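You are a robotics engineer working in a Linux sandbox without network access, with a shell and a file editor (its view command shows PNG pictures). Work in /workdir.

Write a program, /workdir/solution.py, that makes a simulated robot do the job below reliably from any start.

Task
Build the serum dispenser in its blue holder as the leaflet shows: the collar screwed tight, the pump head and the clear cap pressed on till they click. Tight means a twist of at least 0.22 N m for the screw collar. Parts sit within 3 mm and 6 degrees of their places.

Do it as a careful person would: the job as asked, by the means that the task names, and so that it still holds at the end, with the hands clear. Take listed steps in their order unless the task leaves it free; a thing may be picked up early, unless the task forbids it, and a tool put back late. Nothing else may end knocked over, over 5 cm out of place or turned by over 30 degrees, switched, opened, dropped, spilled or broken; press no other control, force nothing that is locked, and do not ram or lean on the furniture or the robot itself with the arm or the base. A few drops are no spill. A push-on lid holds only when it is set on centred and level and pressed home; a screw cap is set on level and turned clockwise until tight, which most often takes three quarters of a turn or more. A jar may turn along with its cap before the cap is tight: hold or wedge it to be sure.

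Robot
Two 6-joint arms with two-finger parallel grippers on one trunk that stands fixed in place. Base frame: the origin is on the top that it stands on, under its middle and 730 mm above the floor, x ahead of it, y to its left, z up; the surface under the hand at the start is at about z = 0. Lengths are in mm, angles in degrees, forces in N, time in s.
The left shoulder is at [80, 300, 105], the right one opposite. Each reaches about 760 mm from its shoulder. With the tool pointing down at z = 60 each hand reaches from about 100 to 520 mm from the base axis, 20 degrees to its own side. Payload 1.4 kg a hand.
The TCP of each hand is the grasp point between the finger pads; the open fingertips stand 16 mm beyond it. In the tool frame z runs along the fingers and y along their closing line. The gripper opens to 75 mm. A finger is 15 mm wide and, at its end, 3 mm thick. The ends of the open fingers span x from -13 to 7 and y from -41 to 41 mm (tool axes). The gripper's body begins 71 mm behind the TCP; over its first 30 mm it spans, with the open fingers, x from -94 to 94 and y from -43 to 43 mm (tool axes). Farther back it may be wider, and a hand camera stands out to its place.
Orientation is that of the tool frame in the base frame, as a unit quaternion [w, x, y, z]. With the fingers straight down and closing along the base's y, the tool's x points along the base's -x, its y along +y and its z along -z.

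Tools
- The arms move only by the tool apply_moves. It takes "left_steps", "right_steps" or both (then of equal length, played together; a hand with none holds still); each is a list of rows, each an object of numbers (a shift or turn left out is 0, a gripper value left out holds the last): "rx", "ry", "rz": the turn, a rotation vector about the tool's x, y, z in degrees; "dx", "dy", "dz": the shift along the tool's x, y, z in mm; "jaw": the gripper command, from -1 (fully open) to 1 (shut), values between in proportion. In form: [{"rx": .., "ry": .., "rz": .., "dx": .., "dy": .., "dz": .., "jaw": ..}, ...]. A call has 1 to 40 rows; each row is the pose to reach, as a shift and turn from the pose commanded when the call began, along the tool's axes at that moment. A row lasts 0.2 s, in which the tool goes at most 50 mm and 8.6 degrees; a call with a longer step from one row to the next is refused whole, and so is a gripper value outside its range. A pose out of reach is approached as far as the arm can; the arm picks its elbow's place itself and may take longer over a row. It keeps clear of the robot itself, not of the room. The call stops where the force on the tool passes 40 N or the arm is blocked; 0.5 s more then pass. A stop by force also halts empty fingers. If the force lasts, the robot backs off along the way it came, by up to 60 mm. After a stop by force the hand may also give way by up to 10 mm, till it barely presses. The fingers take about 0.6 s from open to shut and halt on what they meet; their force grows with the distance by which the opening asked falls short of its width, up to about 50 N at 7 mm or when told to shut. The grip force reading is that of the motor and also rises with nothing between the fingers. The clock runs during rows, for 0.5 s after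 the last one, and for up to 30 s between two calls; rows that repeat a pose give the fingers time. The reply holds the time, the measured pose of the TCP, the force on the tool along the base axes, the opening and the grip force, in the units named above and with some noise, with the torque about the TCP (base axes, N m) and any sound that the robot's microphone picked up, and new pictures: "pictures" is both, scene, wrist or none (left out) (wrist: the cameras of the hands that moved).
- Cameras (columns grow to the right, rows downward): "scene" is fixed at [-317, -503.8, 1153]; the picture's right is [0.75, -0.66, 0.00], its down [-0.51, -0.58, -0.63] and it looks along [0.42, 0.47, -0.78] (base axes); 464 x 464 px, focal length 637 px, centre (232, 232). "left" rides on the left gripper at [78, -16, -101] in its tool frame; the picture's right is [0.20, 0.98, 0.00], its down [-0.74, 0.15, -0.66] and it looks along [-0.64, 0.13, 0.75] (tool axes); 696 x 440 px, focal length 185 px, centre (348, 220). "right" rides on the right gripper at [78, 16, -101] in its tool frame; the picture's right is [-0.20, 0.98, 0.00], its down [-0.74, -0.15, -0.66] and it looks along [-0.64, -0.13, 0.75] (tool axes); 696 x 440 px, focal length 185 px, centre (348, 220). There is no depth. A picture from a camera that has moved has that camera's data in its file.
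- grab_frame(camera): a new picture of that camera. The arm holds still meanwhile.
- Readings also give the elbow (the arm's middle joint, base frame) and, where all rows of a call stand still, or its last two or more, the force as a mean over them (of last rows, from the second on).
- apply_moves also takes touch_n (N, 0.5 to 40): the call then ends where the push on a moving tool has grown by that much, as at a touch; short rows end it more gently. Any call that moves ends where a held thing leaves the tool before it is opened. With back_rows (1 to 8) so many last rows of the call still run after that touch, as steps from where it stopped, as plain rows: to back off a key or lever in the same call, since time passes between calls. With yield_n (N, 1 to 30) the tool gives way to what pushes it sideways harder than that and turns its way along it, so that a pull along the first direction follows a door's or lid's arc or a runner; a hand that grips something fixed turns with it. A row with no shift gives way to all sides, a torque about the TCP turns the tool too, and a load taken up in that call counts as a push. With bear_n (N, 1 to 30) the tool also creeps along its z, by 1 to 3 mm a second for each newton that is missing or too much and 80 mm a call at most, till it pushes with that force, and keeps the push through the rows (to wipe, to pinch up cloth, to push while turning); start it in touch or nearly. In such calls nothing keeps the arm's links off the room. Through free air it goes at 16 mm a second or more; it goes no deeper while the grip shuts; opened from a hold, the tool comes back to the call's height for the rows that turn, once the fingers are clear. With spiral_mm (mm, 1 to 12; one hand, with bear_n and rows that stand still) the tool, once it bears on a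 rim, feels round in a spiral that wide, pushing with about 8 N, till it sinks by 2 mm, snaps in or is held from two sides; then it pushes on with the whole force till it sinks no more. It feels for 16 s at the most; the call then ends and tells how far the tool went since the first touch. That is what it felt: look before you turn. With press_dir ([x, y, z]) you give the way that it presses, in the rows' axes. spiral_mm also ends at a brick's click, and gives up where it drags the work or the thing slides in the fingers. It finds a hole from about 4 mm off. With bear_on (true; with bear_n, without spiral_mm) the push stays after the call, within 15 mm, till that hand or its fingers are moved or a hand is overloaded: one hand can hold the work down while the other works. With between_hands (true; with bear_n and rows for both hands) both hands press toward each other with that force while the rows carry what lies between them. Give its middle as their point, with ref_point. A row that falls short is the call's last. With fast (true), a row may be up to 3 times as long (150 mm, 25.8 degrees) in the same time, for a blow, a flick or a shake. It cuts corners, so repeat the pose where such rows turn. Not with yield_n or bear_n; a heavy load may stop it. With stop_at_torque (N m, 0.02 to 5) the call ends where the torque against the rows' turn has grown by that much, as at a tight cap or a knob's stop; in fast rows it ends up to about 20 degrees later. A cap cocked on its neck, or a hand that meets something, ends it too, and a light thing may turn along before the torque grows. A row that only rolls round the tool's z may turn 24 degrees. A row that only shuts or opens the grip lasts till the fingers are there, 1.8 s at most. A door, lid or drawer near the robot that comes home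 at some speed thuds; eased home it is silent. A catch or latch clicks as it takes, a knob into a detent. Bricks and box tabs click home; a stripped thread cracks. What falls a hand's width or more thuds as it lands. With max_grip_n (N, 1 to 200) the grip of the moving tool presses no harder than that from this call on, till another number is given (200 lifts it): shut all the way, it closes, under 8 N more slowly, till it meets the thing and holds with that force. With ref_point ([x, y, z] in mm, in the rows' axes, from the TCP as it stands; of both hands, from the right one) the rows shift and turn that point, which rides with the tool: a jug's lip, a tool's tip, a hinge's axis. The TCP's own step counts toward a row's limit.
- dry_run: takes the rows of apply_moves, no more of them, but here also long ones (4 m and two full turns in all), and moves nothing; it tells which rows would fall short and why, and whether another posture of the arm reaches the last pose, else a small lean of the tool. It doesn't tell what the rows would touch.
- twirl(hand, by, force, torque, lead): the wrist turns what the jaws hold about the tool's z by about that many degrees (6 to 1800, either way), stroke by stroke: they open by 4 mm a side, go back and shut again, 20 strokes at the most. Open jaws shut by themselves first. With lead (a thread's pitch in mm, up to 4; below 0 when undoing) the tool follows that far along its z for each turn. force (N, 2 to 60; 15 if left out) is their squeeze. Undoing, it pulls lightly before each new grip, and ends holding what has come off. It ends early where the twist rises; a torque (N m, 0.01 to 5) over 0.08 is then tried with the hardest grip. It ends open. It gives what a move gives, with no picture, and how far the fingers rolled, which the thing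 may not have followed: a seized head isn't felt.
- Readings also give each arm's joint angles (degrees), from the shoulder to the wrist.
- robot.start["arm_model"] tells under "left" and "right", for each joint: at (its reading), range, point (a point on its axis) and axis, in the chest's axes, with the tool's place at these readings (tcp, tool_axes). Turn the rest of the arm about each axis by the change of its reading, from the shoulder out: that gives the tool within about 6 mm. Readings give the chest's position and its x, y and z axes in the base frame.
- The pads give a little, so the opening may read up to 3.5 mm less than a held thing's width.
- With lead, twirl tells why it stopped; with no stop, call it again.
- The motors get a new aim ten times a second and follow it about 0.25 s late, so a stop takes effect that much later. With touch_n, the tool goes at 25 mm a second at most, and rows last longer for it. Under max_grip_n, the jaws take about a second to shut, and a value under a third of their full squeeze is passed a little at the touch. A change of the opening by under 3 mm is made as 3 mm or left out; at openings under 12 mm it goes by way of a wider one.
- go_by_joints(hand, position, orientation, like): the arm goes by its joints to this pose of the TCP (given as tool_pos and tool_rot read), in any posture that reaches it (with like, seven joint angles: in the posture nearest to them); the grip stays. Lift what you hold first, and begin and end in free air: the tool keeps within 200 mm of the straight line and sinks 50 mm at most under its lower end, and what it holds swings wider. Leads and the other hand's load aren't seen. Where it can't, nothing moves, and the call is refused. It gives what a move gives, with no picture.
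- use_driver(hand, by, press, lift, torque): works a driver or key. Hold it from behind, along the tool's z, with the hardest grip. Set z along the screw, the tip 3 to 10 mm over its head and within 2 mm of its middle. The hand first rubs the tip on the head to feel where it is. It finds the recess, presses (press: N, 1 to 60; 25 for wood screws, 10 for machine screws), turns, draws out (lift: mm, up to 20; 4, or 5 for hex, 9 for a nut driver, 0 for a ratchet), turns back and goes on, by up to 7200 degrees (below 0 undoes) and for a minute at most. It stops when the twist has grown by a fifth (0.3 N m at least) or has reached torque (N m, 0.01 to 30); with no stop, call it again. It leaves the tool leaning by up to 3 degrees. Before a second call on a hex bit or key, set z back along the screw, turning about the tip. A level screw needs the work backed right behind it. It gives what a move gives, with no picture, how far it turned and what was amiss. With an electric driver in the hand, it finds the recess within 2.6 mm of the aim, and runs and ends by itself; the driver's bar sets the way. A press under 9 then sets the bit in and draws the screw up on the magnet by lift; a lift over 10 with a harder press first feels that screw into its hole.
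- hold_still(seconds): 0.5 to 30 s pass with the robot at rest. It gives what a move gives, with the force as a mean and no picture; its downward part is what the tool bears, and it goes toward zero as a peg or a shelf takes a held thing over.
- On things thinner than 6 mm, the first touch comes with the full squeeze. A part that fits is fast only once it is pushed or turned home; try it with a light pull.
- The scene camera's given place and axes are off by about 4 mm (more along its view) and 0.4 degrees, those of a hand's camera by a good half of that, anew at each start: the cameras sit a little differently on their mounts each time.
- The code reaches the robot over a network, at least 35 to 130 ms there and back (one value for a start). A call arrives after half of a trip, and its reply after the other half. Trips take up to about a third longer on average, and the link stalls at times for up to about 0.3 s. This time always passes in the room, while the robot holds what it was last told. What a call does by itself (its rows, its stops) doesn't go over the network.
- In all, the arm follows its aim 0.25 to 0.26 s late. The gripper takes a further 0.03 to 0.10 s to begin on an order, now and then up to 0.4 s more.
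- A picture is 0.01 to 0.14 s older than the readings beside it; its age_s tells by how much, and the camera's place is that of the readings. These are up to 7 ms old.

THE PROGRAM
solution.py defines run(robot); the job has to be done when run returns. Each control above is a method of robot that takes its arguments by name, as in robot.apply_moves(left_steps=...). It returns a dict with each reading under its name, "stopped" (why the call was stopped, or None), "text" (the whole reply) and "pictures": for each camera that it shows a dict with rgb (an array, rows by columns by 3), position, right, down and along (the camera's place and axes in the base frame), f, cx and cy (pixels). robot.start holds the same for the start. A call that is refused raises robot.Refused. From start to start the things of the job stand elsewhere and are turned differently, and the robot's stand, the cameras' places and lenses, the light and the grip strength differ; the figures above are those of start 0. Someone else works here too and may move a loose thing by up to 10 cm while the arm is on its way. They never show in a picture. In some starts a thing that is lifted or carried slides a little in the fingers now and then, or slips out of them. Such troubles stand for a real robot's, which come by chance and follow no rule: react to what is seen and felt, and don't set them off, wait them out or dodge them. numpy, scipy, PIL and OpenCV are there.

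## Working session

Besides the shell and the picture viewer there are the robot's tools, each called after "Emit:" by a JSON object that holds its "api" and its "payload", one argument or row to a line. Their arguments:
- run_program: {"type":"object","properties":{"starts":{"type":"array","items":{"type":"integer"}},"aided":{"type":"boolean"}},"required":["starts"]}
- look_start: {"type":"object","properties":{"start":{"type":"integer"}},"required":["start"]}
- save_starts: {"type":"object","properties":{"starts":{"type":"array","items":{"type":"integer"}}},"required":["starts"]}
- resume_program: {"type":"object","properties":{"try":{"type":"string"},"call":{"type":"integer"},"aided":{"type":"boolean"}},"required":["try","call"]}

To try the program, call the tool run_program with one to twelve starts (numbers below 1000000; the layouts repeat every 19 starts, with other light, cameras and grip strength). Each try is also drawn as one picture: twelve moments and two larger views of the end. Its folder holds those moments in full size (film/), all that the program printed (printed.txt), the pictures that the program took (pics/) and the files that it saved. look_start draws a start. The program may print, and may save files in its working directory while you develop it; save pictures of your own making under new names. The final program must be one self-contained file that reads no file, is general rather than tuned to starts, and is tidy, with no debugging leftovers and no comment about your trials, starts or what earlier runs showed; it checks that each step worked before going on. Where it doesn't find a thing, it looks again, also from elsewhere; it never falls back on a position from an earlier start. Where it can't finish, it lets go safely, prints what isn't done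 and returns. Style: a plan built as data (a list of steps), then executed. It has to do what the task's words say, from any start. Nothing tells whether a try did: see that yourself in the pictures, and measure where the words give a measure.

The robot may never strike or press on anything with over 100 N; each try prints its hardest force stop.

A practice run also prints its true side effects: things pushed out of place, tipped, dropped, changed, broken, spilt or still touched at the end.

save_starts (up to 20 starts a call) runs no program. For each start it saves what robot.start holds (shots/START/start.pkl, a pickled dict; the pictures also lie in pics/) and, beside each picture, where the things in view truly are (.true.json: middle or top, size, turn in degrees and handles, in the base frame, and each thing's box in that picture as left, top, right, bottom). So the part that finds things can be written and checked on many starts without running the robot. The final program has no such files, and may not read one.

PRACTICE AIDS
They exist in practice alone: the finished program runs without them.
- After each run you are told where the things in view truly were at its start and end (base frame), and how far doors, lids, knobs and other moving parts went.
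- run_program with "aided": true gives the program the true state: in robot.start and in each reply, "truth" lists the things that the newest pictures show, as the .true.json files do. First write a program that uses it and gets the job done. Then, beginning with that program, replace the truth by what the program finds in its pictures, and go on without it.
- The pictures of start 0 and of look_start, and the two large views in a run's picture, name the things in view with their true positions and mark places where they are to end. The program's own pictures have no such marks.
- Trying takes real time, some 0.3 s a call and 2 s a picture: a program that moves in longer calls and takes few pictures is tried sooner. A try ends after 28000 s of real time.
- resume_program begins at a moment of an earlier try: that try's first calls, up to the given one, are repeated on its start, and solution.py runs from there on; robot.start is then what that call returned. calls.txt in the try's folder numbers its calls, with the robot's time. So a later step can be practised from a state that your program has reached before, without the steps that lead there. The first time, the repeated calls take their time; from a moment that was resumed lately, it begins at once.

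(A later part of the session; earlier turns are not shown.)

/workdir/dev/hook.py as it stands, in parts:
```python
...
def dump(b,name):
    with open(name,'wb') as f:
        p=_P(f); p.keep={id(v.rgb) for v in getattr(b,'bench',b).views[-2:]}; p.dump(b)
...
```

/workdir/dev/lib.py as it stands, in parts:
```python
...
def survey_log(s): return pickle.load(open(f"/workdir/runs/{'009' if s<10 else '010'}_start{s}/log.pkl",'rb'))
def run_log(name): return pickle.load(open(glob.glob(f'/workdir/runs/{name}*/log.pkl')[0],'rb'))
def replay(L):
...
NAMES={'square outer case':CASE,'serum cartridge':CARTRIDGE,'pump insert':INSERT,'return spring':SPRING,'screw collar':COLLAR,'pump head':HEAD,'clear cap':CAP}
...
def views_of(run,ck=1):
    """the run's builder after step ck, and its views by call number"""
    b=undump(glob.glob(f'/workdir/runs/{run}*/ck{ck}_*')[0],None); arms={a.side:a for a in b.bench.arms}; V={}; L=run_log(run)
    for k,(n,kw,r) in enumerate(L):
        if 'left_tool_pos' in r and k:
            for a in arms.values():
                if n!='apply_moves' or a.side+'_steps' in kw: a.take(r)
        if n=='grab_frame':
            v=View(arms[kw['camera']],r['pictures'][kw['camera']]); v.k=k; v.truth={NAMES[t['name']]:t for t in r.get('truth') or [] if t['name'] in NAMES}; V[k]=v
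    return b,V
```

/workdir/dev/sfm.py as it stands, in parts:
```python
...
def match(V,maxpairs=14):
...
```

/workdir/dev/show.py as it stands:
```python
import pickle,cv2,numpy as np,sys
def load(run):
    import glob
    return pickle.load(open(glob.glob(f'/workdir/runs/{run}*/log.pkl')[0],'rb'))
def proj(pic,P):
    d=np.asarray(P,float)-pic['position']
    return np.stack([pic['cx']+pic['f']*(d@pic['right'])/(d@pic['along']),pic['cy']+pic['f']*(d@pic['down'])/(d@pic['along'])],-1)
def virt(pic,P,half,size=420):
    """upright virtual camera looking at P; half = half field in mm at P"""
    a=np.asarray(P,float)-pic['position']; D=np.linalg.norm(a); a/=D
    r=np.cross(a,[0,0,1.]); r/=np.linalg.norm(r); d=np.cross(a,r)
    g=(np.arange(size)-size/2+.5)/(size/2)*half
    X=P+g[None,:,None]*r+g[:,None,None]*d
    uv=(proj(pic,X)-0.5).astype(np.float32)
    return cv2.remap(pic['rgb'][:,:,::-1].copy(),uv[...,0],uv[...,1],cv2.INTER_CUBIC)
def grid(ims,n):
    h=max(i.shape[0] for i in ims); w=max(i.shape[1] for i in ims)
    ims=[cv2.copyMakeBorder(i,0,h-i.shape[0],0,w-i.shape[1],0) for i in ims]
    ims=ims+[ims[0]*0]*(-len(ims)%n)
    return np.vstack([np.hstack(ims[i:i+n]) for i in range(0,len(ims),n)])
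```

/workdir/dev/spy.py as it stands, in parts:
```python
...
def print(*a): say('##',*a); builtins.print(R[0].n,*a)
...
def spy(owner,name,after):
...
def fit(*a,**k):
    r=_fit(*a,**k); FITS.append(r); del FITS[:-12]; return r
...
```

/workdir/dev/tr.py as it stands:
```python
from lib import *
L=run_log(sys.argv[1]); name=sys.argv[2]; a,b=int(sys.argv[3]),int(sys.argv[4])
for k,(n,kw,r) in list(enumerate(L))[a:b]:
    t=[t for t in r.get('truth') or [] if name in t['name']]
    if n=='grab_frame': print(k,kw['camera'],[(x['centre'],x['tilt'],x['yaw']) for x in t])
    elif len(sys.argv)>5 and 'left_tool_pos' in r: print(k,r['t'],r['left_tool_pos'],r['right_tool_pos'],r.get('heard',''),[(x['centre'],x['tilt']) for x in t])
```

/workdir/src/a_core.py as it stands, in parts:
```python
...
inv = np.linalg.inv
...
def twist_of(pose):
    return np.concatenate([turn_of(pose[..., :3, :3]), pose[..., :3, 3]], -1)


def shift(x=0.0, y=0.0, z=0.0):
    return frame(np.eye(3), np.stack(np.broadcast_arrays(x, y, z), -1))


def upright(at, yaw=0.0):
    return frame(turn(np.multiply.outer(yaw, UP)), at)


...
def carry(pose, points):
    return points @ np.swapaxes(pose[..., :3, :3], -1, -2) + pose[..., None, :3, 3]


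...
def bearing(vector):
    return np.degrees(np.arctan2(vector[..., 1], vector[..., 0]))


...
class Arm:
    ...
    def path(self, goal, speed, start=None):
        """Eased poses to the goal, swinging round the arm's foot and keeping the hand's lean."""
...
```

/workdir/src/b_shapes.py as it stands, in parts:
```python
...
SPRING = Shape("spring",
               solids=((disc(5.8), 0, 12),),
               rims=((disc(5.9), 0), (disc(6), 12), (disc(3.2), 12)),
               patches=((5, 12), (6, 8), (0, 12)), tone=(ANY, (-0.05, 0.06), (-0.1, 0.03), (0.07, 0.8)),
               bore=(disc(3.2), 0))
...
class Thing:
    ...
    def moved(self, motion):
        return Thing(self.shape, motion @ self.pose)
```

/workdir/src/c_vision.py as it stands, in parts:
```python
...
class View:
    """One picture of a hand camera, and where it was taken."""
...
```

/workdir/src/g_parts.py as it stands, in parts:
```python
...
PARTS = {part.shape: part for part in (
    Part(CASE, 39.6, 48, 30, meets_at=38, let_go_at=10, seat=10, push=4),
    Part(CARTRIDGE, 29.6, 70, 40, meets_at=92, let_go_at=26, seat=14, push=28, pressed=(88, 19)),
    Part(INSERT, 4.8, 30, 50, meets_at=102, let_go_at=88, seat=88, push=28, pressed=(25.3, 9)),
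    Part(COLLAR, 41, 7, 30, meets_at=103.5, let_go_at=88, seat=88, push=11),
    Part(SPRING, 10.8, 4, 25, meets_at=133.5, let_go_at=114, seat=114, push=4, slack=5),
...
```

View /workdir/dev/v.png

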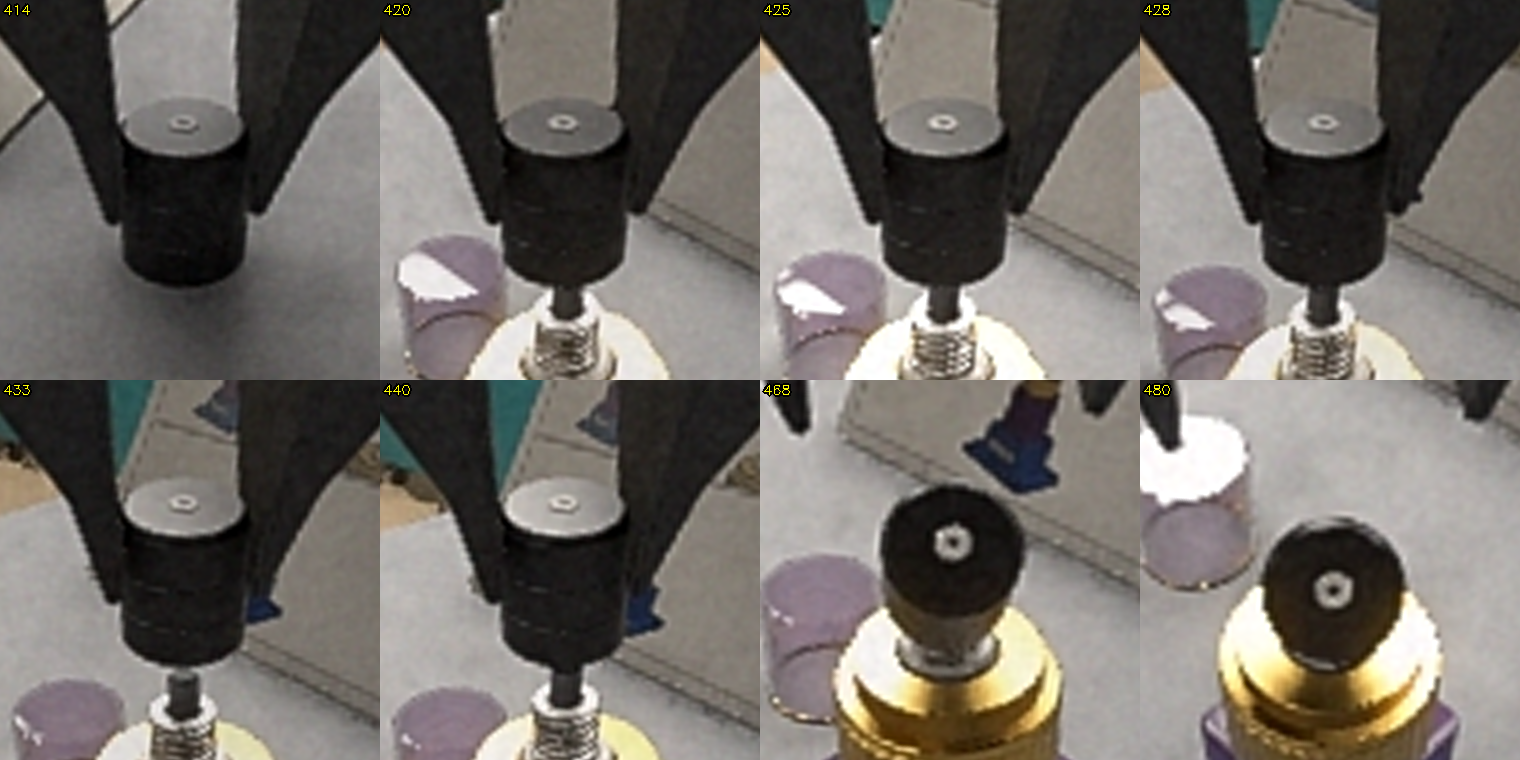

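```bash
cd /workdir/dev && cat > sl.py <<'E'
from lib import *
import re,os
for d in sorted(sum((glob.glob(f'/workdir/runs/{r}_*') for r in sys.argv[1:]),[])):
    L=pickle.load(open(d+'/log.pkl','rb')); S=open(d+'/spy.txt').read().split('\n'); out=[]; side=None; name=None
    for i,l in enumerate(S):
        w=l.split()
        if len(w)>2 and w[1]=='plan': side=w[2]
        if len(w)>2 and w[1]=='glance': name=next(n for n,s in NAMES.items() if l.split('glance ')[1].startswith(s.name+' '))
        if len(w)>2 and w[1]=='gripped':
            k0=int(w[0]); end=next((int(x.split()[0]) for x in S[i:] if re.match(r'\s*\d+ (feed|spiral|##)',x)),len(L)); prev=None
            for k in range(k0-1,end):
                r=L[k][2]
                if side+'_tool_pos' not in r: continue
                t=[t for t in r.get('truth') or [] if t['name']==name]
                if not t: continue
                q=r[side+'_tool_rot']; Rm=Rotation.from_quat(q[1:]+q[:1]).as_matrix(); p=(np.array(t[0]['centre'])-r[side+'_tool_pos'])@Rm
                now=np.r_[p,t[0]['tilt']]
                if prev is not None and (np.linalg.norm(now[:3]-prev[:3])>2.6 or abs(now[3]-prev[3])>2.5) and r[side+'_contact_force'][2]<4: out.append(f"{NAMES[name].name}@{k-k0}:{(now-prev).round(0)}")
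                prev=now
    print(os.path.basename(d),' '.join(out)[:330])
E
python3 sl.py 029 030; python3 tr.py 030_start16 case 62 86 1 | cut -c1-120
```

```text
029_start1 case@2:[1. 2. 3. 1.] cartridge@3:[-0. -3.  1.  0.] pump insert@1:[-0.  3. -0.  1.] pump insert@3:[-1.  3. -2.  0.] pump head@3:[ 0.  4. -2.  1.] cap@2:[1. 3. 1. 0.]
029_start11 case@2:[ -6. -22.   2.   0.] cartridge@3:[  5. -13.  -1.   0.] pump insert@2:[  5. -11.   0.   0.] collar@1:[-3.  3.  0.  0.] collar@3:[-14.   8.  -0.   0.] spring@1:[-3.  2.  1.  0.] spring@2:[-12.   8.   0.   0.]
029_start2 cartridge@2:[-2.  4.  0.  0.] pump insert@2:[-2. -5.  3.  1.] collar@3:[ 2. -3. -1. -1.] spring@2:[-2. -7.  1.  1.] pump head@2:[ 1. -4.  1.  0.] cap@3:[-2.  3. -1.  1.]
029_start4 case@2:[-3. -3. -1.  0.] cartridge@3:[-2. -2. -2. -1.] pump insert@3:[ 1.  5. -0.  0.] collar@2:[2. 4. 3. 0.] spring@1:[12. -6. -1.  0.] pump head@3:[-9. 16.  7.  0.]
029_start5 case@2:[0. 2. 3. 0.]
029_start7 case@3:[  4. -13.   0.   0.] cartridge@1:[-1.  5.  0.  0.] pump insert@3:[ 5.  3. -2.  0.] collar@1:[-0. -3. -0.  0.] collar@3:[ 6.  3. -2.  0.] spring@3:[ 5. -6. -1.  0.] pump head@3:[ 2. -0. -3.  0.] cap@3:[ 9.  4. -4.  0.]
030_start10 case@3:[ 7.  7. -4. -1.] cartridge@3:[ -5. -13.   2.   1.] pump insert@3:[-3. -4.  1.  0.] collar@3:[ 5.  2. -2.  1.] spring@2:[ -5. -13.   1.   0.] spring@22:[ 0. -0. -0.  3.] pump head@3:[ 3.  2. -1.  0.] cap@3:[ 4.  2. -1.  0.]
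030_start12 case@1:[-1. -3.  0.  0.] case@2:[  0. -10.   0.   0.] collar@3:[ 4. -3.  0.  0.] spring@3:[ 0. -3.  1.  0.] pump head@2:[ 4. -7.  0. -1.] pump head@15:[-0. -0.  1.  3.] cap@1:[-1. -3. -1.  0.] cap@2:[4. 3. 1. 0.]
030_start13 case@2:[-6.  1. -0.  1.] collar@3:[ 2.  3. -2.  0.] spring@2:[-1. -5.  2.  0.]
030_start14 case@2:[-2. -1.  3.  0.] cartridge@2:[-2.  3. -2.  0.] cartridge@3:[ 1. -0. -3.  1.] pump insert@2:[-5. -5.  2.  1.] collar@1:[-3.  4. -0.  0.] collar@3:[ 2. -2. -5.  0.] spring@1:[-1.  3. -0.  0.] cap@3:[-3. -4.  2.  1.]
030_start15 
030_start16 case@2:[ 2. -6. -1.  0.] case@3:[2. 1. 5. 1.] cartridge@3:[-1. -4. -1.  0.] collar@3:[-3. -5. -1.  0.] spring@2:[ 1.  4. -1.  0.] pump head@2:[0. 4. 0. 0.] cap@2:[-3. -2. -1. -1.] cap@3:[-2. -3. -1.  1.]
030_start17 case@3:[-27.  22.   4.   1.] cartridge@2:[ 1. -3. -1.  0.] collar@2:[-2.  3. -0.  0.] spring@2:[-2.  4. -0.  0.] cap@1:[ 2. -2. -0.  0.] cap@3:[-7. -5.  3.  0.]
030_start18 case@2:[-0. -5. -1.  0.] case@3:[-0.  0.  4.  1.] cartridge@3:[-1. -4. -0.  0.] pump insert@2:[-5.  5. -2.  0.] collar@2:[-5.  1. -1.  0.] pump head@3:[ -1. -10.  -3.   0.] cap@3:[-2.  2. -0.  0.]
030_start3 case@2:[2. 3. 6. 0.] cartridge@3:[ 2. -5. -1.  0.] pump insert@1:[-0. -3.  0.  0.] pump insert@2:[0. 4. 2. 0.] collar@2:[ 1. -1.  3.  0.] spring@2:[-2. -2.  0.  0.] pump head@3:[-3.  3.  1.  0.] cap@2:[ 4. -7. -1.  0.]
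030_start6 
030_start8 cartridge@1:[ 2.  1. -2.  1.] cap@3:[ 1.  1. -3.  0.]
030_start9 cartridge@3:[-4. -5.  3.  1.] pump insert@2:[-5.  1.  2.  1.] collar@1:[-2. -3. -0.  0.] collar@3:[ 5.  1. -2.  0.] spring@1:[-3. -1. -0.  0.] spring@3:[10. -3. -7.  0.] pump head@1:[-2. -2. -0.  1.] cap@1:[-2. -2.  0.  0.] cap@3:[ 4.  2. -1.  0.]
62 left [([101.0, 145.0, 41.0], 0, -113.0)]
63 158.0 [92.1, 134.5, 166.2] [248.0, -387.6, 183.0]  [([101.0, 144.0, 138.0], 0)]
64 161.8 [297.2, 92.1, 165.5] [247.9, -387.6, 183.0]  [([300.0, 98.0, 139.0], 0)]
65 163.3 [296.6, 92.2, 115.4] [247.9, -387.6, 183.0]  [([298.0, 99.0, 84.0], 1)]
66 164.3 [296.6, 92.3, 109.4] [247.9, -387.6, 183.0]  [([298.0, 99.0, 78.0], 2)]
67 166.8 [297.2, 93.1, 109.1] [247.9, -387.6, 183.0]  [([300.0, 100.0, 78.0], 2)]
68 left [([300.0, 100.0, 78.0], 2, -91.0)]
69 169.4 [299.1, 92.9, 111.8] [247.9, -387.6, 183.0]  [([301.0, 100.0, 80.0], 2)]
70 left [([301.0, 100.0, 80.0], 2, -91.0)]
71 172.1 [299.5, 93.3, 112.2] [247.9, -387.6, 183.0]  [([302.0, 100.0, 81.0], 2)]
72 left [([302.0, 100.0, 81.0], 2, -91.0)]
73 174.7 [298.4, 93.5, 111.5] [247.8, -387.6, 183.0]  [([301.0, 101.0, 80.0], 1)]
74 left [([301.0, 101.0, 80.0], 1, -91.0)]
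75 177.4 [298.5, 93.3, 111.9] [247.8, -387.6, 182.9]  [([301.0, 101.0, 80.0], 1)]
76 left [([301.0, 101.0, 80.0], 1, -91.0)]
77 180.0 [298.8, 92.2, 113.3] [247.8, -387.6, 182.9]  [([302.0, 100.0, 82.0], 2)]
78 left [([302.0, 100.0, 82.0], 2, -91.0)]
79 181.3 [296.5, 92.2, 111.3] [247.8, -387.6, 182.9]  [([300.0, 101.0, 79.0], 2)]
80 183.7 [296.4, 92.9, 111.0] [247.8, -387.6, 182.9]  [([299.0, 101.0, 79.0], 2)]
81 184.8 [296.4, 92.0, 104.4] [247.8, -387.6, 182.9]  [([300.0, 100.0, 73.0], 3)]
82 185.8 [295.5, 91.6, 99.2] [247.8, -387.6, 182.9]  [([299.0, 100.0, 68.0], 2)]
83 186.8 [296.1, 91.6, 94.6] [247.8, -387.6, 182.9]  [([299.0, 100.0, 63.0], 2)]
84 187.9 [296.1, 91.3, 90.6] [247.8, -387.6, 182.9]  [([299.0, 99.0, 59.0], 2)]
85 188.9 [296.1, 91.4, 86.1] [247.8, -387.6, 182.9]  [([299.0, 99.0, 55.0], 3)]
```

```bash
cd /workdir/dev && cat > mkheld.py <<'E'
from lib import *
import re,os
out=[]
for d in sorted(sum((glob.glob(f'/workdir/runs/{r}_*') for r in sys.argv[1:]),[])):
    run=os.path.basename(d); S=open(d+'/spy.txt').read().split('\n')
    b,V=views_of(run+'/../'+run) if 0 else views_of(run+'/.',1); cur=None
    for i,l in enumerate(S):
        w=l.split()
        if len(w)>2 and w[1]=='glance': sh=next(s for s in PARTS if l.split('glance ')[1].startswith(s.name+' '))
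        if len(w)>2 and w[1]=='gripped':
            v=V[int(w[0])]; p=np.array([float(x) for x in re.findall(r'\[(.*?)\]',l)[1].split()])
            at=carry(v.tool,p[None])[0]*[1,1,0]; t=Thing(sh,upright(at,bearing(v.tool[:3,1])))
            f=fit([v],[t],t.pose,[0,0,4 if sh.symmetry else 0,2,2,0])
            if f.count>=30: t=t.moved(f.motion)
            cur=dict(run=run,shape=sh.name,grip=inv(v.tool)@t.pose,views=[v]); out.append(cur)
        if len(w)>2 and w[1]=='held' and cur: cur['views'].append(V[int(w[0])])
    for v in V.values(): v.truth=None
for c in out: c['views']=[c['views'][i] for i in sorted({0,min(1,len(c['views'])-1),len(c['views'])-1})]
for c in out:
    for v in c['views']: v.arm=None
pickle.dump([dict(c,views=[v.__dict__ for v in c['views']]) for c in out],open('held.pkl','wb')); print(len(out))
E
sed -i "s#glob.glob(f'/workdir/runs/{run}\*/ck{ck}_\*')\[0\]#glob.glob(f'{run_dir(run)}/ck{ck}_*')[0]#; s#glob.glob(f'/workdir/runs/{name}\*/log.pkl')\[0\]#run_dir(name)+'/log.pkl'#" lib.py
cat >> lib.py <<'E'
def run_dir(name):
    import os
    return f'/workdir/runs/{name}' if os.path.isdir(f'/workdir/runs/{name}') else glob.glob(f'/workdir/runs/{name}*')[0]
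def as_view(d):
    v=View.__new__(View); v.__dict__.update(d); return v
SH={s.name:s for s in PARTS}
E
sed -i "s#b,V=views_of(run+'/../'+run) if 0 else views_of(run+'/.',1)#b,V=views_of(run)#" mkheld.py; python3 mkheld.py 029 030
cat > h1.py <<'E'
from lib import *
H=pickle.load(open('held.pkl','rb'))
for c in H:
    sh=SH[c['shape']]; V=[as_view(d) for d in c['views']]; o=''
    if len(V)<2 or sh is SPRING: continue
    for v in V:
        P=v.tool@shift(2,0,8); t=Thing(sh,v.tool@c['grip']); f0=fit([v],[t],P,np.zeros(6),reaches=(1.5,)); best=None
        for dz in (0,3,6,9):
            m=shift(z=-dz); f=fit([v],[t.moved(m)],m@P,[0.3,2,1,1,0.3,2])
            if best is None or f.match>best[0]+0.02: best=(f.match,twist_of(inv(P)@f.motion@m@P))
        o+=f' | {f0.match:.2f}>{best[0]:.2f} {best[1][[1,3,4,5]].round(1)}'
        big=best[0]-f0.match
    if big>0.1 or abs(best[1][5])>1.5: print(c['run'][4:],sh.name,o)
E
time python3 h1.py
```

```text
107
start1 case  | 0.71>0.72 [-0.   0.1 -0.  -0.2] | 0.58>0.70 [-0.2  0.6 -0.2 -0.6] | 0.56>0.70 [-0.2  0.7 -0.2 -0.6]
start1 pump head  | 0.81>0.93 [ 1.8 -1.  -0.1  1.5] | 0.77>0.90 [ 0.8  0.3  0.1 -0.8] | 0.78>0.88 [ 0.6  0.2  0.1 -0.8]
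start1 cap  | 0.72>0.86 [ 0.7  0.3  0.  -0.9] | 0.72>0.80 [-0.8  0.5 -0.2 -0.4] | 0.70>0.81 [-1.   0.4 -0.2 -0.3]
start11 case  | 0.79>0.85 [ 0.3  0.4 -0.2 -0.6] | 0.74>0.86 [ 0.4  0.3 -0.2 -0.5] | 0.76>0.90 [ 0.4  0.4 -0.3 -0.6]
start11 cartridge  | 0.76>0.87 [ 0.1 -0.3  0.2  0.5] | 0.80>0.92 [ 0.3 -0.4  0.1  0.7] | 0.76>0.91 [ 0.3 -0.3  0.1  0.6]
start2 case  | 0.69>0.77 [ 0.1  0.3  0.2 -0.4] | 0.60>0.72 [ 0.2  0.4  0.2 -0.4] | 0.60>0.73 [ 0.1  0.5  0.2 -0.5]
start2 cartridge  | 0.71>0.88 [ 0.  -0.3  0.3  0.4] | 0.69>0.92 [ 0.3 -0.3  0.4  0.5] | 0.72>0.94 [ 0.3 -0.3  0.4  0.6]
start2 pump insert  | 0.60>0.60 [-0.7  0.2 -0.  -0. ] | 0.53>0.63 [ 0.   1.1 -0.1 -1.8] | 0.56>0.66 [ 0.2  1.  -0.1 -1.6]
start2 collar  | 0.81>0.91 [ 0.1  0.7  0.1 -1. ] | 0.78>0.91 [ 0.4  0.7  0.2 -1.2] | 0.80>0.90 [ 0.4  0.6  0.1 -1.1]
start4 case  | 0.63>0.63 [ 0.2 -0.   0.   0. ] | 0.42>0.56 [ 0.6  0.6 -0.3 -0.7] | 0.45>0.62 [ 0.6  0.6 -0.4 -0.6]
start4 cartridge  | 0.79>0.83 [-0.   0.2 -0.1 -0.3] | 0.69>0.84 [ 0.7  0.   0.1 -0.2] | 0.67>0.87 [ 0.7  0.1  0.  -0.2]
start5 case  | 0.77>0.78 [-0.   0.3 -0.2 -0.6] | 0.63>0.79 [-0.1  0.7 -0.3 -0.9] | 0.66>0.79 [-0.1  0.7 -0.3 -0.9]
start7 case  | 0.73>0.77 [-0.1  0.5 -0.2 -1. ] | 0.51>0.69 [-0.1  1.  -0.4 -1.6] | 0.55>0.72 [-0.2  1.  -0.3 -1.6]
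start7 cartridge  | 0.82>0.86 [-0.   0.2  0.1 -0.5] | 0.75>0.88 [ 0.4  0.2  0.  -0.4] | 0.81>0.92 [ 0.5  0.2  0.  -0.3]
start7 pump head  | 0.53>0.90 [ 1.2  1.3 -0.3 -2.7] | 0.64>0.77 [ 0.6  0.9 -0.2 -1.8] | 0.62>0.76 [ 0.8  0.9 -0.2 -1.7]
start7 cap  | 0.66>0.88 [ 0.9  0.4 -0.1 -1.5] | 0.44>0.66 [-0.6  0.7  0.1 -1.5] | 0.34>0.49 [-0.6  0.5  0.1 -1.4]
start10 case  | 0.62>0.64 [-0.2  0.7 -0.2 -1.1] | 0.63>0.74 [ 0.3  0.5 -0.5 -0.8] | 0.62>0.77 [ 0.3  0.5 -0.5 -0.8]
start10 cartridge  | 0.74>0.82 [ 0.2 -0.8  0.1  1.3] | 0.85>0.88 [ 0.3 -0.1  0.1  0.3] | 0.75>0.87 [0.5 0.  0.1 0.2]
start10 collar  | 0.49>0.74 [-1.2  1.1 -0.4 -1.9] | 0.43>0.71 [ 0.   0.9 -0.4 -2. ] | 0.36>0.73 [ 0.3  0.9 -0.4 -2. ]
start12 case  | 0.63>0.63 [-0.   0.1 -0.  -0.3] | 0.63>0.77 [-0.   0.5 -0.2 -0.5] | 0.65>0.79 [-0.1  0.6 -0.2 -0.6]
start12 cartridge  | 0.71>0.83 [ 0.2 -0.2  0.1  0.2] | 0.55>0.93 [-0.2  0.6  0.1  0.2] | 0.51>0.93 [-0.2  0.5  0.1  0.2]
start12 collar  | 0.82>0.83 [ 0.   0.3  0.  -0.5] | 0.82>0.91 [ 0.2  0.4 -0.  -0.8] | 0.37>0.91 [ 0.3 -0.7 -0.  -0.5]
start13 case  | 0.73>0.74 [-0.1  0.2 -0.  -0.4] | 0.60>0.74 [ 0.1  0.6 -0.3 -0.8] | 0.60>0.74 [ 0.1  0.6 -0.3 -0.8]
start13 cap  | 0.65>0.76 [ 0.1 -0.6  0.2  0.5] | 0.50>0.70 [ 0.2 -0.7 -0.1  0.2] | 0.58>0.71 [ 0.8  0.5  0.  -1.1]
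start14 cartridge  | 0.62>0.67 [ 0.1  0.3 -0.  -0.7] | 0.51>0.73 [-1.   1.  -0.  -0.3] | 0.49>0.70 [-1.1  1.2 -0.  -0.8]
start14 pump insert  | 0.77>0.82 [-0.4  0.7 -0.1 -1.3] | 0.70>0.75 [-0.   0.8 -0.1 -1.6] | 0.71>0.77 [-0.1  0.8 -0.  -1.6]
start14 pump head  | 0.82>0.87 [-0.7  0.5  0.1 -1. ] | 0.73>0.82 [-1.3  0.5  0.1 -1.2] | 0.73>0.83 [-1.2  0.2  0.  -0.8]
start14 cap  | 0.64>0.74 [-0.3  0.8 -0.1 -2. ] | 0.58>0.83 [ 0.6  0.5 -0.  -1.7] | 0.58>0.78 [-1.2  0.9 -0.1 -1.7]
start16 case  | 0.77>0.79 [ 0.1  0.1 -0.  -0.3] | 0.38>0.80 [-1.2  1.3 -0.2  4.5] | 0.37>0.82 [-1.2  1.2 -0.1  4.7]
start16 cap  | 0.72>0.81 [-0.   0.5 -0.  -1. ] | 0.61>0.73 [ 0.1  1.  -0.  -1.5] | 0.62>0.72 [-0.2  0.8 -0.1 -1.3]
start17 case  | 0.69>0.80 [ 0.2  0.6 -0.2 -1.1] | 0.57>0.82 [-0.3  1.2 -0.4 -1.7] | 0.58>0.80 [-0.3  1.2 -0.4 -1.7]
start17 pump insert  | 0.76>0.81 [-2.1  0.4 -0.1  1. ] | 0.65>0.75 [ 2.2  0.2  0.4 -1.7] | 0.66>0.75 [ 1.5  0.5  0.4 -1.5]
start17 pump head  | 0.80>0.84 [ 1.3 -0.   0.  -0.2] | 0.73>0.83 [ 1.  -0.1  0.  -0.3] | 0.77>0.87 [ 1.1 -0.   0.  -0.3]
start18 case  | 0.82>0.82 [ 0.1  0.3 -0.1 -0.4] | 0.29>0.84 [-1.6  0.9 -0.1  3.9] | 0.25>0.83 [-1.6  0.9 -0.1  3.8]
start18 cartridge  | 0.71>0.90 [-0.1  0.7  0.1 -0.8] | 0.72>0.90 [ 0.   0.5 -0.  -0.5] | 0.73>0.90 [ 0.1  0.6 -0.  -0.7]
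start18 pump insert  | 0.78>0.82 [-1.8  0.5  0.1 -0.2] | 0.63>0.75 [-0.2  0.4 -0.3 -0.1] | 0.61>0.72 [-0.1  0.3 -0.3 -0. ]
start3 case  | 0.72>0.80 [-0.2  0.4 -0.2 -0.6] | 0.36>0.76 [-1.   0.1  0.1  4.6] | 0.37>0.75 [-1.   0.2  0.   4.6]
start3 cartridge  | 0.77>0.85 [ 0.2 -0.4  0.1  0.6] | 0.76>0.84 [ 0.5 -0.3  0.2  0.4] | 0.71>0.85 [ 0.7 -0.3  0.2  0.5]
start3 pump insert  | 0.79>0.81 [-0.   0.6 -0.1 -1.2] | 0.75>0.80 [ 0.1  0.7 -0.1 -1.6] | 0.73>0.79 [ 0.1  0.7 -0.1 -1.6]
start3 cap  | 0.68>0.73 [-0.5  0.5 -0.1 -0.9] | 0.64>0.76 [-0.2  0.1 -0.2 -0.6] | 0.58>0.76 [-0.8  0.2 -0.3 -0.6]
start8 cartridge  | 0.84>0.86 [ 0.3 -0.1 -0.   0.1] | 0.72>0.89 [ 0.3  0.4 -0.  -0.7] | 0.68>0.86 [ 0.4  0.4  0.  -0.7]
start9 case  | 0.76>0.77 [ 0.3 -0.2  0.   0.3] | 0.53>0.62 [ 0.2  0.4  0.1 -0.4] | 0.58>0.69 [ 0.1  0.5  0.2 -0.5]
real	0m14.322s
user	0m14.400s
sys	0m0.124s
```

```bash
cd /workdir && ls && wc -l src/*.py && cat dev/mk.sh && cat src/a_core.py
```

```text
__pycache__
dev
pics
runs
shots
solution.py
src
start0
  300 src/a_core.py
  145 src/b_shapes.py
  262 src/c_vision.py
   65 src/d_calib.py
  148 src/e_bench.py
  133 src/f_plan.py
   37 src/g_parts.py
  329 src/h_skills.py
   27 src/z_main.py
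 1446 total
#!/bin/bash
# usage: mk.sh [driver.py]  -> solution.py = src (+ hook + driver)
if [ -z "$1" ]; then cat /workdir/src/[a-z]_*.py > /workdir/solution.py
else cat /workdir/src/[a-z]_*.py /workdir/dev/hook.py /workdir/dev/spy.py /workdir/dev/$1 > /workdir/solution.py; fi
python3 -m py_compile /workdir/solution.py
"""Builds the serum dispenser in its blue holder, part by part as the leaflet shows.

The arms' readings are off by degrees, so each arm first calibrates itself on the
holder and the parts. Every part is then found, gripped, measured in the fingers,
lined up over the stack by the hand camera, put in, and checked where it sits.
Lengths are in mm, angles in degrees, forces in N. Poses are 4 x 4 matrices.
"""
from dataclasses import dataclass
from functools import cache, cached_property
from itertools import combinations

import cv2
import numpy as np
from scipy.spatial import cKDTree
from scipy.spatial.transform import Rotation

UP = np.array([0.0, 0.0, 1.0])
inv = np.linalg.inv


class Failed(Exception):
    """A step, or one attempt at it, did not work."""


# ------------------------------------------------------------------ poses

def frame(axes, at):
    axes, at = np.asarray(axes, float), np.asarray(at, float)
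    pose = np.zeros(np.broadcast_shapes(axes.shape[:-2], at.shape[:-1]) + (4, 4))
    pose[..., :3, :3], pose[..., :3, 3], pose[..., 3, 3] = axes, at, 1
    return pose


def turn(vector):
    vector = np.asarray(vector, float)
    matrices = Rotation.from_rotvec(vector.reshape(-1, 3), degrees=True).as_matrix()
    return matrices.reshape(vector.shape + (3,))


def turn_of(axes):
    vectors = Rotation.from_matrix(axes.reshape(-1, 3, 3)).as_rotvec(degrees=True)
    return vectors.reshape(axes.shape[:-1])


def twist(vector):
    """The pose made of a rotation vector and a shift."""
    vector = np.asarray(vector, float)
    return frame(turn(vector[..., :3]), vector[..., 3:])


def twist_of(pose):
    return np.concatenate([turn_of(pose[..., :3, :3]), pose[..., :3, 3]], -1)


def shift(x=0.0, y=0.0, z=0.0):
    return frame(np.eye(3), np.stack(np.broadcast_arrays(x, y, z), -1))


def upright(at, yaw=0.0):
    return frame(turn(np.multiply.outer(yaw, UP)), at)


def hand_pose(at, yaw, pitch):
    """Fingers down, camera looking toward yaw, fingers leaning that way by pitch."""
    lean = frame(turn(np.multiply.outer(180.0 - np.asarray(pitch), [0, 1, 0])), np.zeros(3))
    return upright(at, yaw) @ lean


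def carry(pose, points):
    return points @ np.swapaxes(pose[..., :3, :3], -1, -2) + pose[..., None, :3, 3]


def unit(vectors):
    return vectors / np.maximum(np.linalg.norm(vectors, axis=-1, keepdims=True), 1e-9)


def bearing(vector):
    return np.degrees(np.arctan2(vector[..., 1], vector[..., 0]))


def wrap(angle, period=360.0):
    return (angle + period / 2) % period - period / 2


def tilt_of(pose):
    return float(np.degrees(np.arccos(np.clip(pose[2, 2], -1, 1))))


def grid(*axes):
    return np.stack(np.meshgrid(*axes, indexing="ij"), -1).reshape(-1, len(axes))


# ------------------------------------------------------------------ arms

JAW_SPAN = 75.0
ROWS_PER_CALL = 40
STIFFNESS = np.array([80.0, 80, 80, 10, 10, 10])    # N m a radian
SOFTNESS = 0.65                                     # N for each mm that the hand is held off its aim
SHAKE = np.array([3, -2.5, 2, -1.6, 1.2, -0.8, 0.4, 0, 0])
LINK_MASSES = np.array([1.3, 1.0, 0.8, 0.9])
CARRIED_BY_JOINT = np.array([1, 2, 3, 5])[None] >= np.arange(6)[:, None]

# How an arm may differ from its readings: usual value and spread of each kind of error.
OFFSETS, BASE, MOUNT, SAG, PLAY = slice(0, 6), slice(6, 12), slice(12, 18), slice(18, 24), 24
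USUAL_ERRORS = np.r_[np.zeros(18), 0, 0.03, 0.1, 0.17, 0.5, 0, 0.13]
ERROR_SPREAD = np.r_[[2.0] * 6, 0.8, 0.8, 0.01, 8, 8, 3, [0.25] * 3, [2.5] * 3,
                     0.01, 0.02, 0.04, 0.08, 0.3, 0.01, 0.04]


def leverage(tool, pivots, axes):
    """The joints' torques (N m) for each newton with which the fingertips push down."""
    tips = tool[..., None, :3, 3] + 10 * tool[..., None, :3, 2]
    return np.cross(axes, tips - pivots) @ -UP / 1000


class Arm:
    """One arm: its kinematics, its calibration and its moves to true poses."""

    def __init__(self, robot, side):
        self.robot, self.side = robot, side
        start = robot.start
        model = start["arm_model"][side]
        chest = frame(np.transpose(start["chest axes"]), start["chest position"])
        self.joints = [i for i, axis in enumerate(model["axis"]) if any(axis)]
        self.zero = np.array(model["at"])[self.joints]
        self.limits = np.array(model["range"])[self.joints]
        self.pivots = carry(chest, np.array(model["point"])[self.joints])
        self.axes = unit(np.array(model["axis"])[self.joints] @ chest[:3, :3].T)
        self.tool_at_zero = chest @ frame(turn(turn_of(np.transpose(model["tool_axes"]))), model["tcp"])
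        self.foot = self.pivots[0] * [1, 1, 0]
        self.outward = np.sign(self.foot[1])
        self.held, self.grip, self.middle = None, np.eye(4), 0.0
        self.errors = USUAL_ERRORS.copy()
        self.q, self.slack, self.push, self.opening, self.clicks = self.zero, 0.0, 0.0, JAW_SPAN, 0
        self.take(start)
        self.order, self.aim = self.q, self.pose
        self.lens = inv(self.read) @ lens_pose(start["pictures"][side])

    def chain(self, q):
        """The tool's pose and the joints' pivots and axes at joint angles q."""
        link = frame(np.eye(3), np.zeros(q.shape[:-1] + (3,)))
        pivots, axes = [], []
        for j, (pivot, axis) in enumerate(zip(self.pivots, self.axes)):
            pivots.append(link[..., :3, :3] @ pivot + link[..., :3, 3])
            axes.append(link[..., :3, :3] @ axis)
            spin = turn((q[..., j, None] - self.zero[j]) * axis)
            link = link @ frame(spin, pivot - spin @ pivot)
        return link @ self.tool_at_zero, np.stack(pivots, -2), np.stack(axes, -2)

    def true_chain(self, q, slack=0.0, errors=None, push=0.0):
        """As chain, with joint offsets, sag, gear play and the base's error put in."""
        errors = self.errors if errors is None else errors
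        tool, pivots, axes = self.chain(q)
        middles = np.stack([pivots[..., 1:3, :].mean(-2), pivots[..., 2:4, :].mean(-2),
                            pivots[..., 4, :], tool[..., :3, 3] - 90 * tool[..., :3, 2]], -2)
        levers = np.cross(middles[..., None, :, :] - pivots[..., None, :], -UP * 9.81e-3)
        torques = ((levers * axes[..., None, :]).sum(-1) * LINK_MASSES * CARRIED_BY_JOINT).sum(-1)
        bent = q + errors[..., OFFSETS] + errors[..., SAG] * (torques - push * leverage(tool, pivots, axes))
        bent[..., 0] -= errors[..., PLAY] * slack
        tool, pivots, axes = self.chain(bent)
        return shift(*self.foot) @ twist(errors[..., BASE]) @ shift(*-self.foot) @ tool, pivots, axes

    def solve(self, poses, seed=None, chain=None):
        """Joint angles for the poses, and how far inside the joints' limits they lie."""
        chain = chain or self.true_chain
        if seed is None:
            seed = np.broadcast_to([0.0, 15, 95, 55, 90, 0], poses.shape[:-2] + (6,)).copy()
            swing = bearing(poses[..., :3, 3] - self.foot) - bearing(self.tool_at_zero[:3, 3] - self.foot)
            seed[..., 0] = self.zero[0] + swing * self.axes[0, 2]
        q = np.array(seed, float)
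        for _ in range(30):
            tool, pivots, axes = chain(q)
            spin = np.radians(turn_of(poses[..., :3, :3] @ np.swapaxes(tool[..., :3, :3], -1, -2)))
            miss = np.concatenate([poses[..., :3, 3] - tool[..., :3, 3], 200 * spin], -1)
            if np.abs(miss).max() < 0.02:
                break
            rates = np.concatenate([np.cross(axes, tool[..., None, :3, 3] - pivots), 200 * axes], -1)
            normal = rates @ np.swapaxes(rates, -1, -2) + 30 * np.eye(6)
            step = np.degrees(np.linalg.solve(normal, rates @ miss[..., None]))[..., 0]
            q = q + step / np.maximum(1, np.abs(step).max(-1, keepdims=True) / 20)
        room = np.minimum(q - self.limits[:, 0], self.limits[:, 1] - q)
        room[..., 2] = np.minimum(room[..., 2], q[..., 2] - 20)
        return q, np.where(np.abs(miss).max(-1) < 0.5, room.min(-1), -90.0)

    def take(self, reply):
        """Takes in the readings of a reply."""
        self.reply = reply
        w, x, y, z = reply[self.side + "_tool_rot"]
        self.read = frame(Rotation.from_quat([x, y, z, w]).as_matrix(), reply[self.side + "_tool_pos"])
        q = self.solve(self.read, np.array(reply[self.side + "_joint angles"])[self.joints], self.chain)[0]
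        self.slack = float(np.clip(self.slack + (q[0] - self.q[0]) / USUAL_ERRORS[PLAY], -1, 1))
        self.q = q
        self.width = reply[self.side + "_gripper_width"]
        self.clicks += any(sound in str(reply.get("heard")) for sound in ("snap", "click"))
        return reply

    @property
    def pose(self):
        return self.true_chain(self.q, self.slack, push=self.push)[0]

    @property
    def mount(self):
        return self.lens @ twist(self.errors[MOUNT])

    def play(self, orders, **options):
        """Commands rows of joint angles."""
        jaw = float(np.clip(1 - 2 * self.opening / JAW_SPAN, -1, 1))
        steps = twist_of(inv(self.chain(self.order)[0]) @ self.chain(np.asarray(orders))[0])
        rows = [dict(zip(("rx", "ry", "rz", "dx", "dy", "dz"), map(float, row)), jaw=jaw) for row in steps]
        self.take(self.robot.apply_moves(**{self.side + "_steps": rows}, **options))
        self.order = orders[-1]
        if self.reply["stopped"]:
            self.order, self.push = self.q, 0.0
            self.aim = self.pose
        return self.reply["stopped"]

    def path(self, goal, speed, start=None):
        """Eased poses to the goal, swinging round the arm's foot and keeping the hand's lean."""
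        start = self.pose if start is None else start
        ends = []
        for pose in (start, goal):
            reach = pose[:3, 3] - self.foot
            yaw = bearing(pose[:3, 1]) - 90
            lean = turn(-yaw * UP) @ pose[:3, :3]
            ends.append((np.array([np.hypot(*reach[:2]), bearing(reach), reach[2],
                                   wrap(yaw - bearing(reach))]), lean))
        (first, lean), (last, last_lean) = ends
        change, bend = last - first, turn_of(lean.T @ last_lean)
        length = np.linalg.norm([change[0], np.radians(change[1]) * max(first[0], last[0]), change[2]])
        angle = max(abs(change[1] + change[3]), abs(change[3])) + np.linalg.norm(bend)
        count = int(np.ceil(1.5 * max(length / speed, angle / 7.0, 0.1)))
        share = np.arange(1, count + 1) / count
        share = (share ** 2 * (3 - 2 * share))[:, None]
        radius, swing, height, yaw = (first + share * change).T
        at = self.foot + np.c_[radius * np.cos(np.radians(swing)), radius * np.sin(np.radians(swing)), height]
        return upright(at, swing + yaw) @ frame(lean @ turn(share * bend), np.zeros(3))

    def move(self, goal, speed=35.0):
        """Moves through free air to a true pose; speed is in mm a row."""
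        if np.abs(self.order - self.q).max() > 1.5:
            self.order = self.q
        orders = self.solve(self.path(goal, speed))[0]
        orders = np.r_[orders, orders[-1:]]
        self.aim, self.push = goal, 0.0
        for first in range(0, len(orders), ROWS_PER_CALL):
            if self.play(orders[first:first + ROWS_PER_CALL]):
                raise Failed(f"the {self.side} arm was stopped on its way: {self.reply['stopped']}")

    def lean(self, goal, push=0.0, rows=1):
        """Commands a pose nearby, and so far beyond it that the soft joints push down with that force there."""
        q = self.solve(goal, self.q, lambda q: self.true_chain(q, self.slack, push=push))[0]
        change = q + np.degrees(push * leverage(*self.chain(q)) / STIFFNESS) - self.order
        self.aim, self.push = goal, push
        rows = max(rows, int(np.abs(change).sum() / 3) + 1)
        return self.play(self.order + change * np.linspace(0, 1, rows + 1)[1:, None])

    def relax(self):
        """Takes all push and twist off what the hand touches."""
        self.lean(self.pose, rows=3)

    def nudge(self, change):
        """Shifts the aim a little, with a fading shake that frees the joints from their friction."""
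        self.aim = shift(*change) @ self.aim
        slant = turn((bearing(self.aim[:3, 3] - self.foot) + 45) * UP)[:, 0]
        self.play(self.solve(shift(*np.outer(slant, SHAKE)) @ self.aim, np.tile(self.q, (len(SHAKE), 1)))[0])

    def settle(self, goal, within=0.8):
        """Nudges the arm until it rests at the goal."""
        for gain in (0, 1, 0.8, 0.6):
            miss = goal[:3, 3] - self.pose[:3, 3]
            if np.linalg.norm(miss) < within:
                break
            self.nudge(gain * miss)

    def feed(self, depth, limit, step=5.0):
        """Goes straight down, pushing the harder the more it is held up, till that depth, that push or a click."""
        line, top, clicks, push = self.aim, self.pose[2, 3], self.clicks, self.push
        for _ in range(60):
            sunk = top - self.pose[2, 3]
            if sunk > depth - 0.7 or push >= limit or self.clicks > clicks:
                break
            wanted = min(sunk + step, depth + 1.5)
            if self.lean(shift(z=top - wanted - line[2, 3]) @ line, push, 2):
                break
            push = max(push + SOFTNESS * (self.pose[2, 3] - self.aim[2, 3] - 1), 0)

    def feel_round(self, force, width):
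        """Bears down and feels in a spiral for the way in."""
        down = -UP @ self.pose[:3, :3]
        self.play([self.order] * 5, bear_n=force, spiral_mm=width, press_dir=[float(x) for x in down])
        self.order, self.aim = self.q, self.pose

    def set_jaw(self, opening, force=200, rows=4):
        self.opening = opening
        self.play([self.order] * rows, max_grip_n=force)


def lens_pose(picture):
    axes = np.c_[picture["right"], picture["down"], picture["along"]]
    return frame(turn(turn_of(axes)), picture["position"])
```

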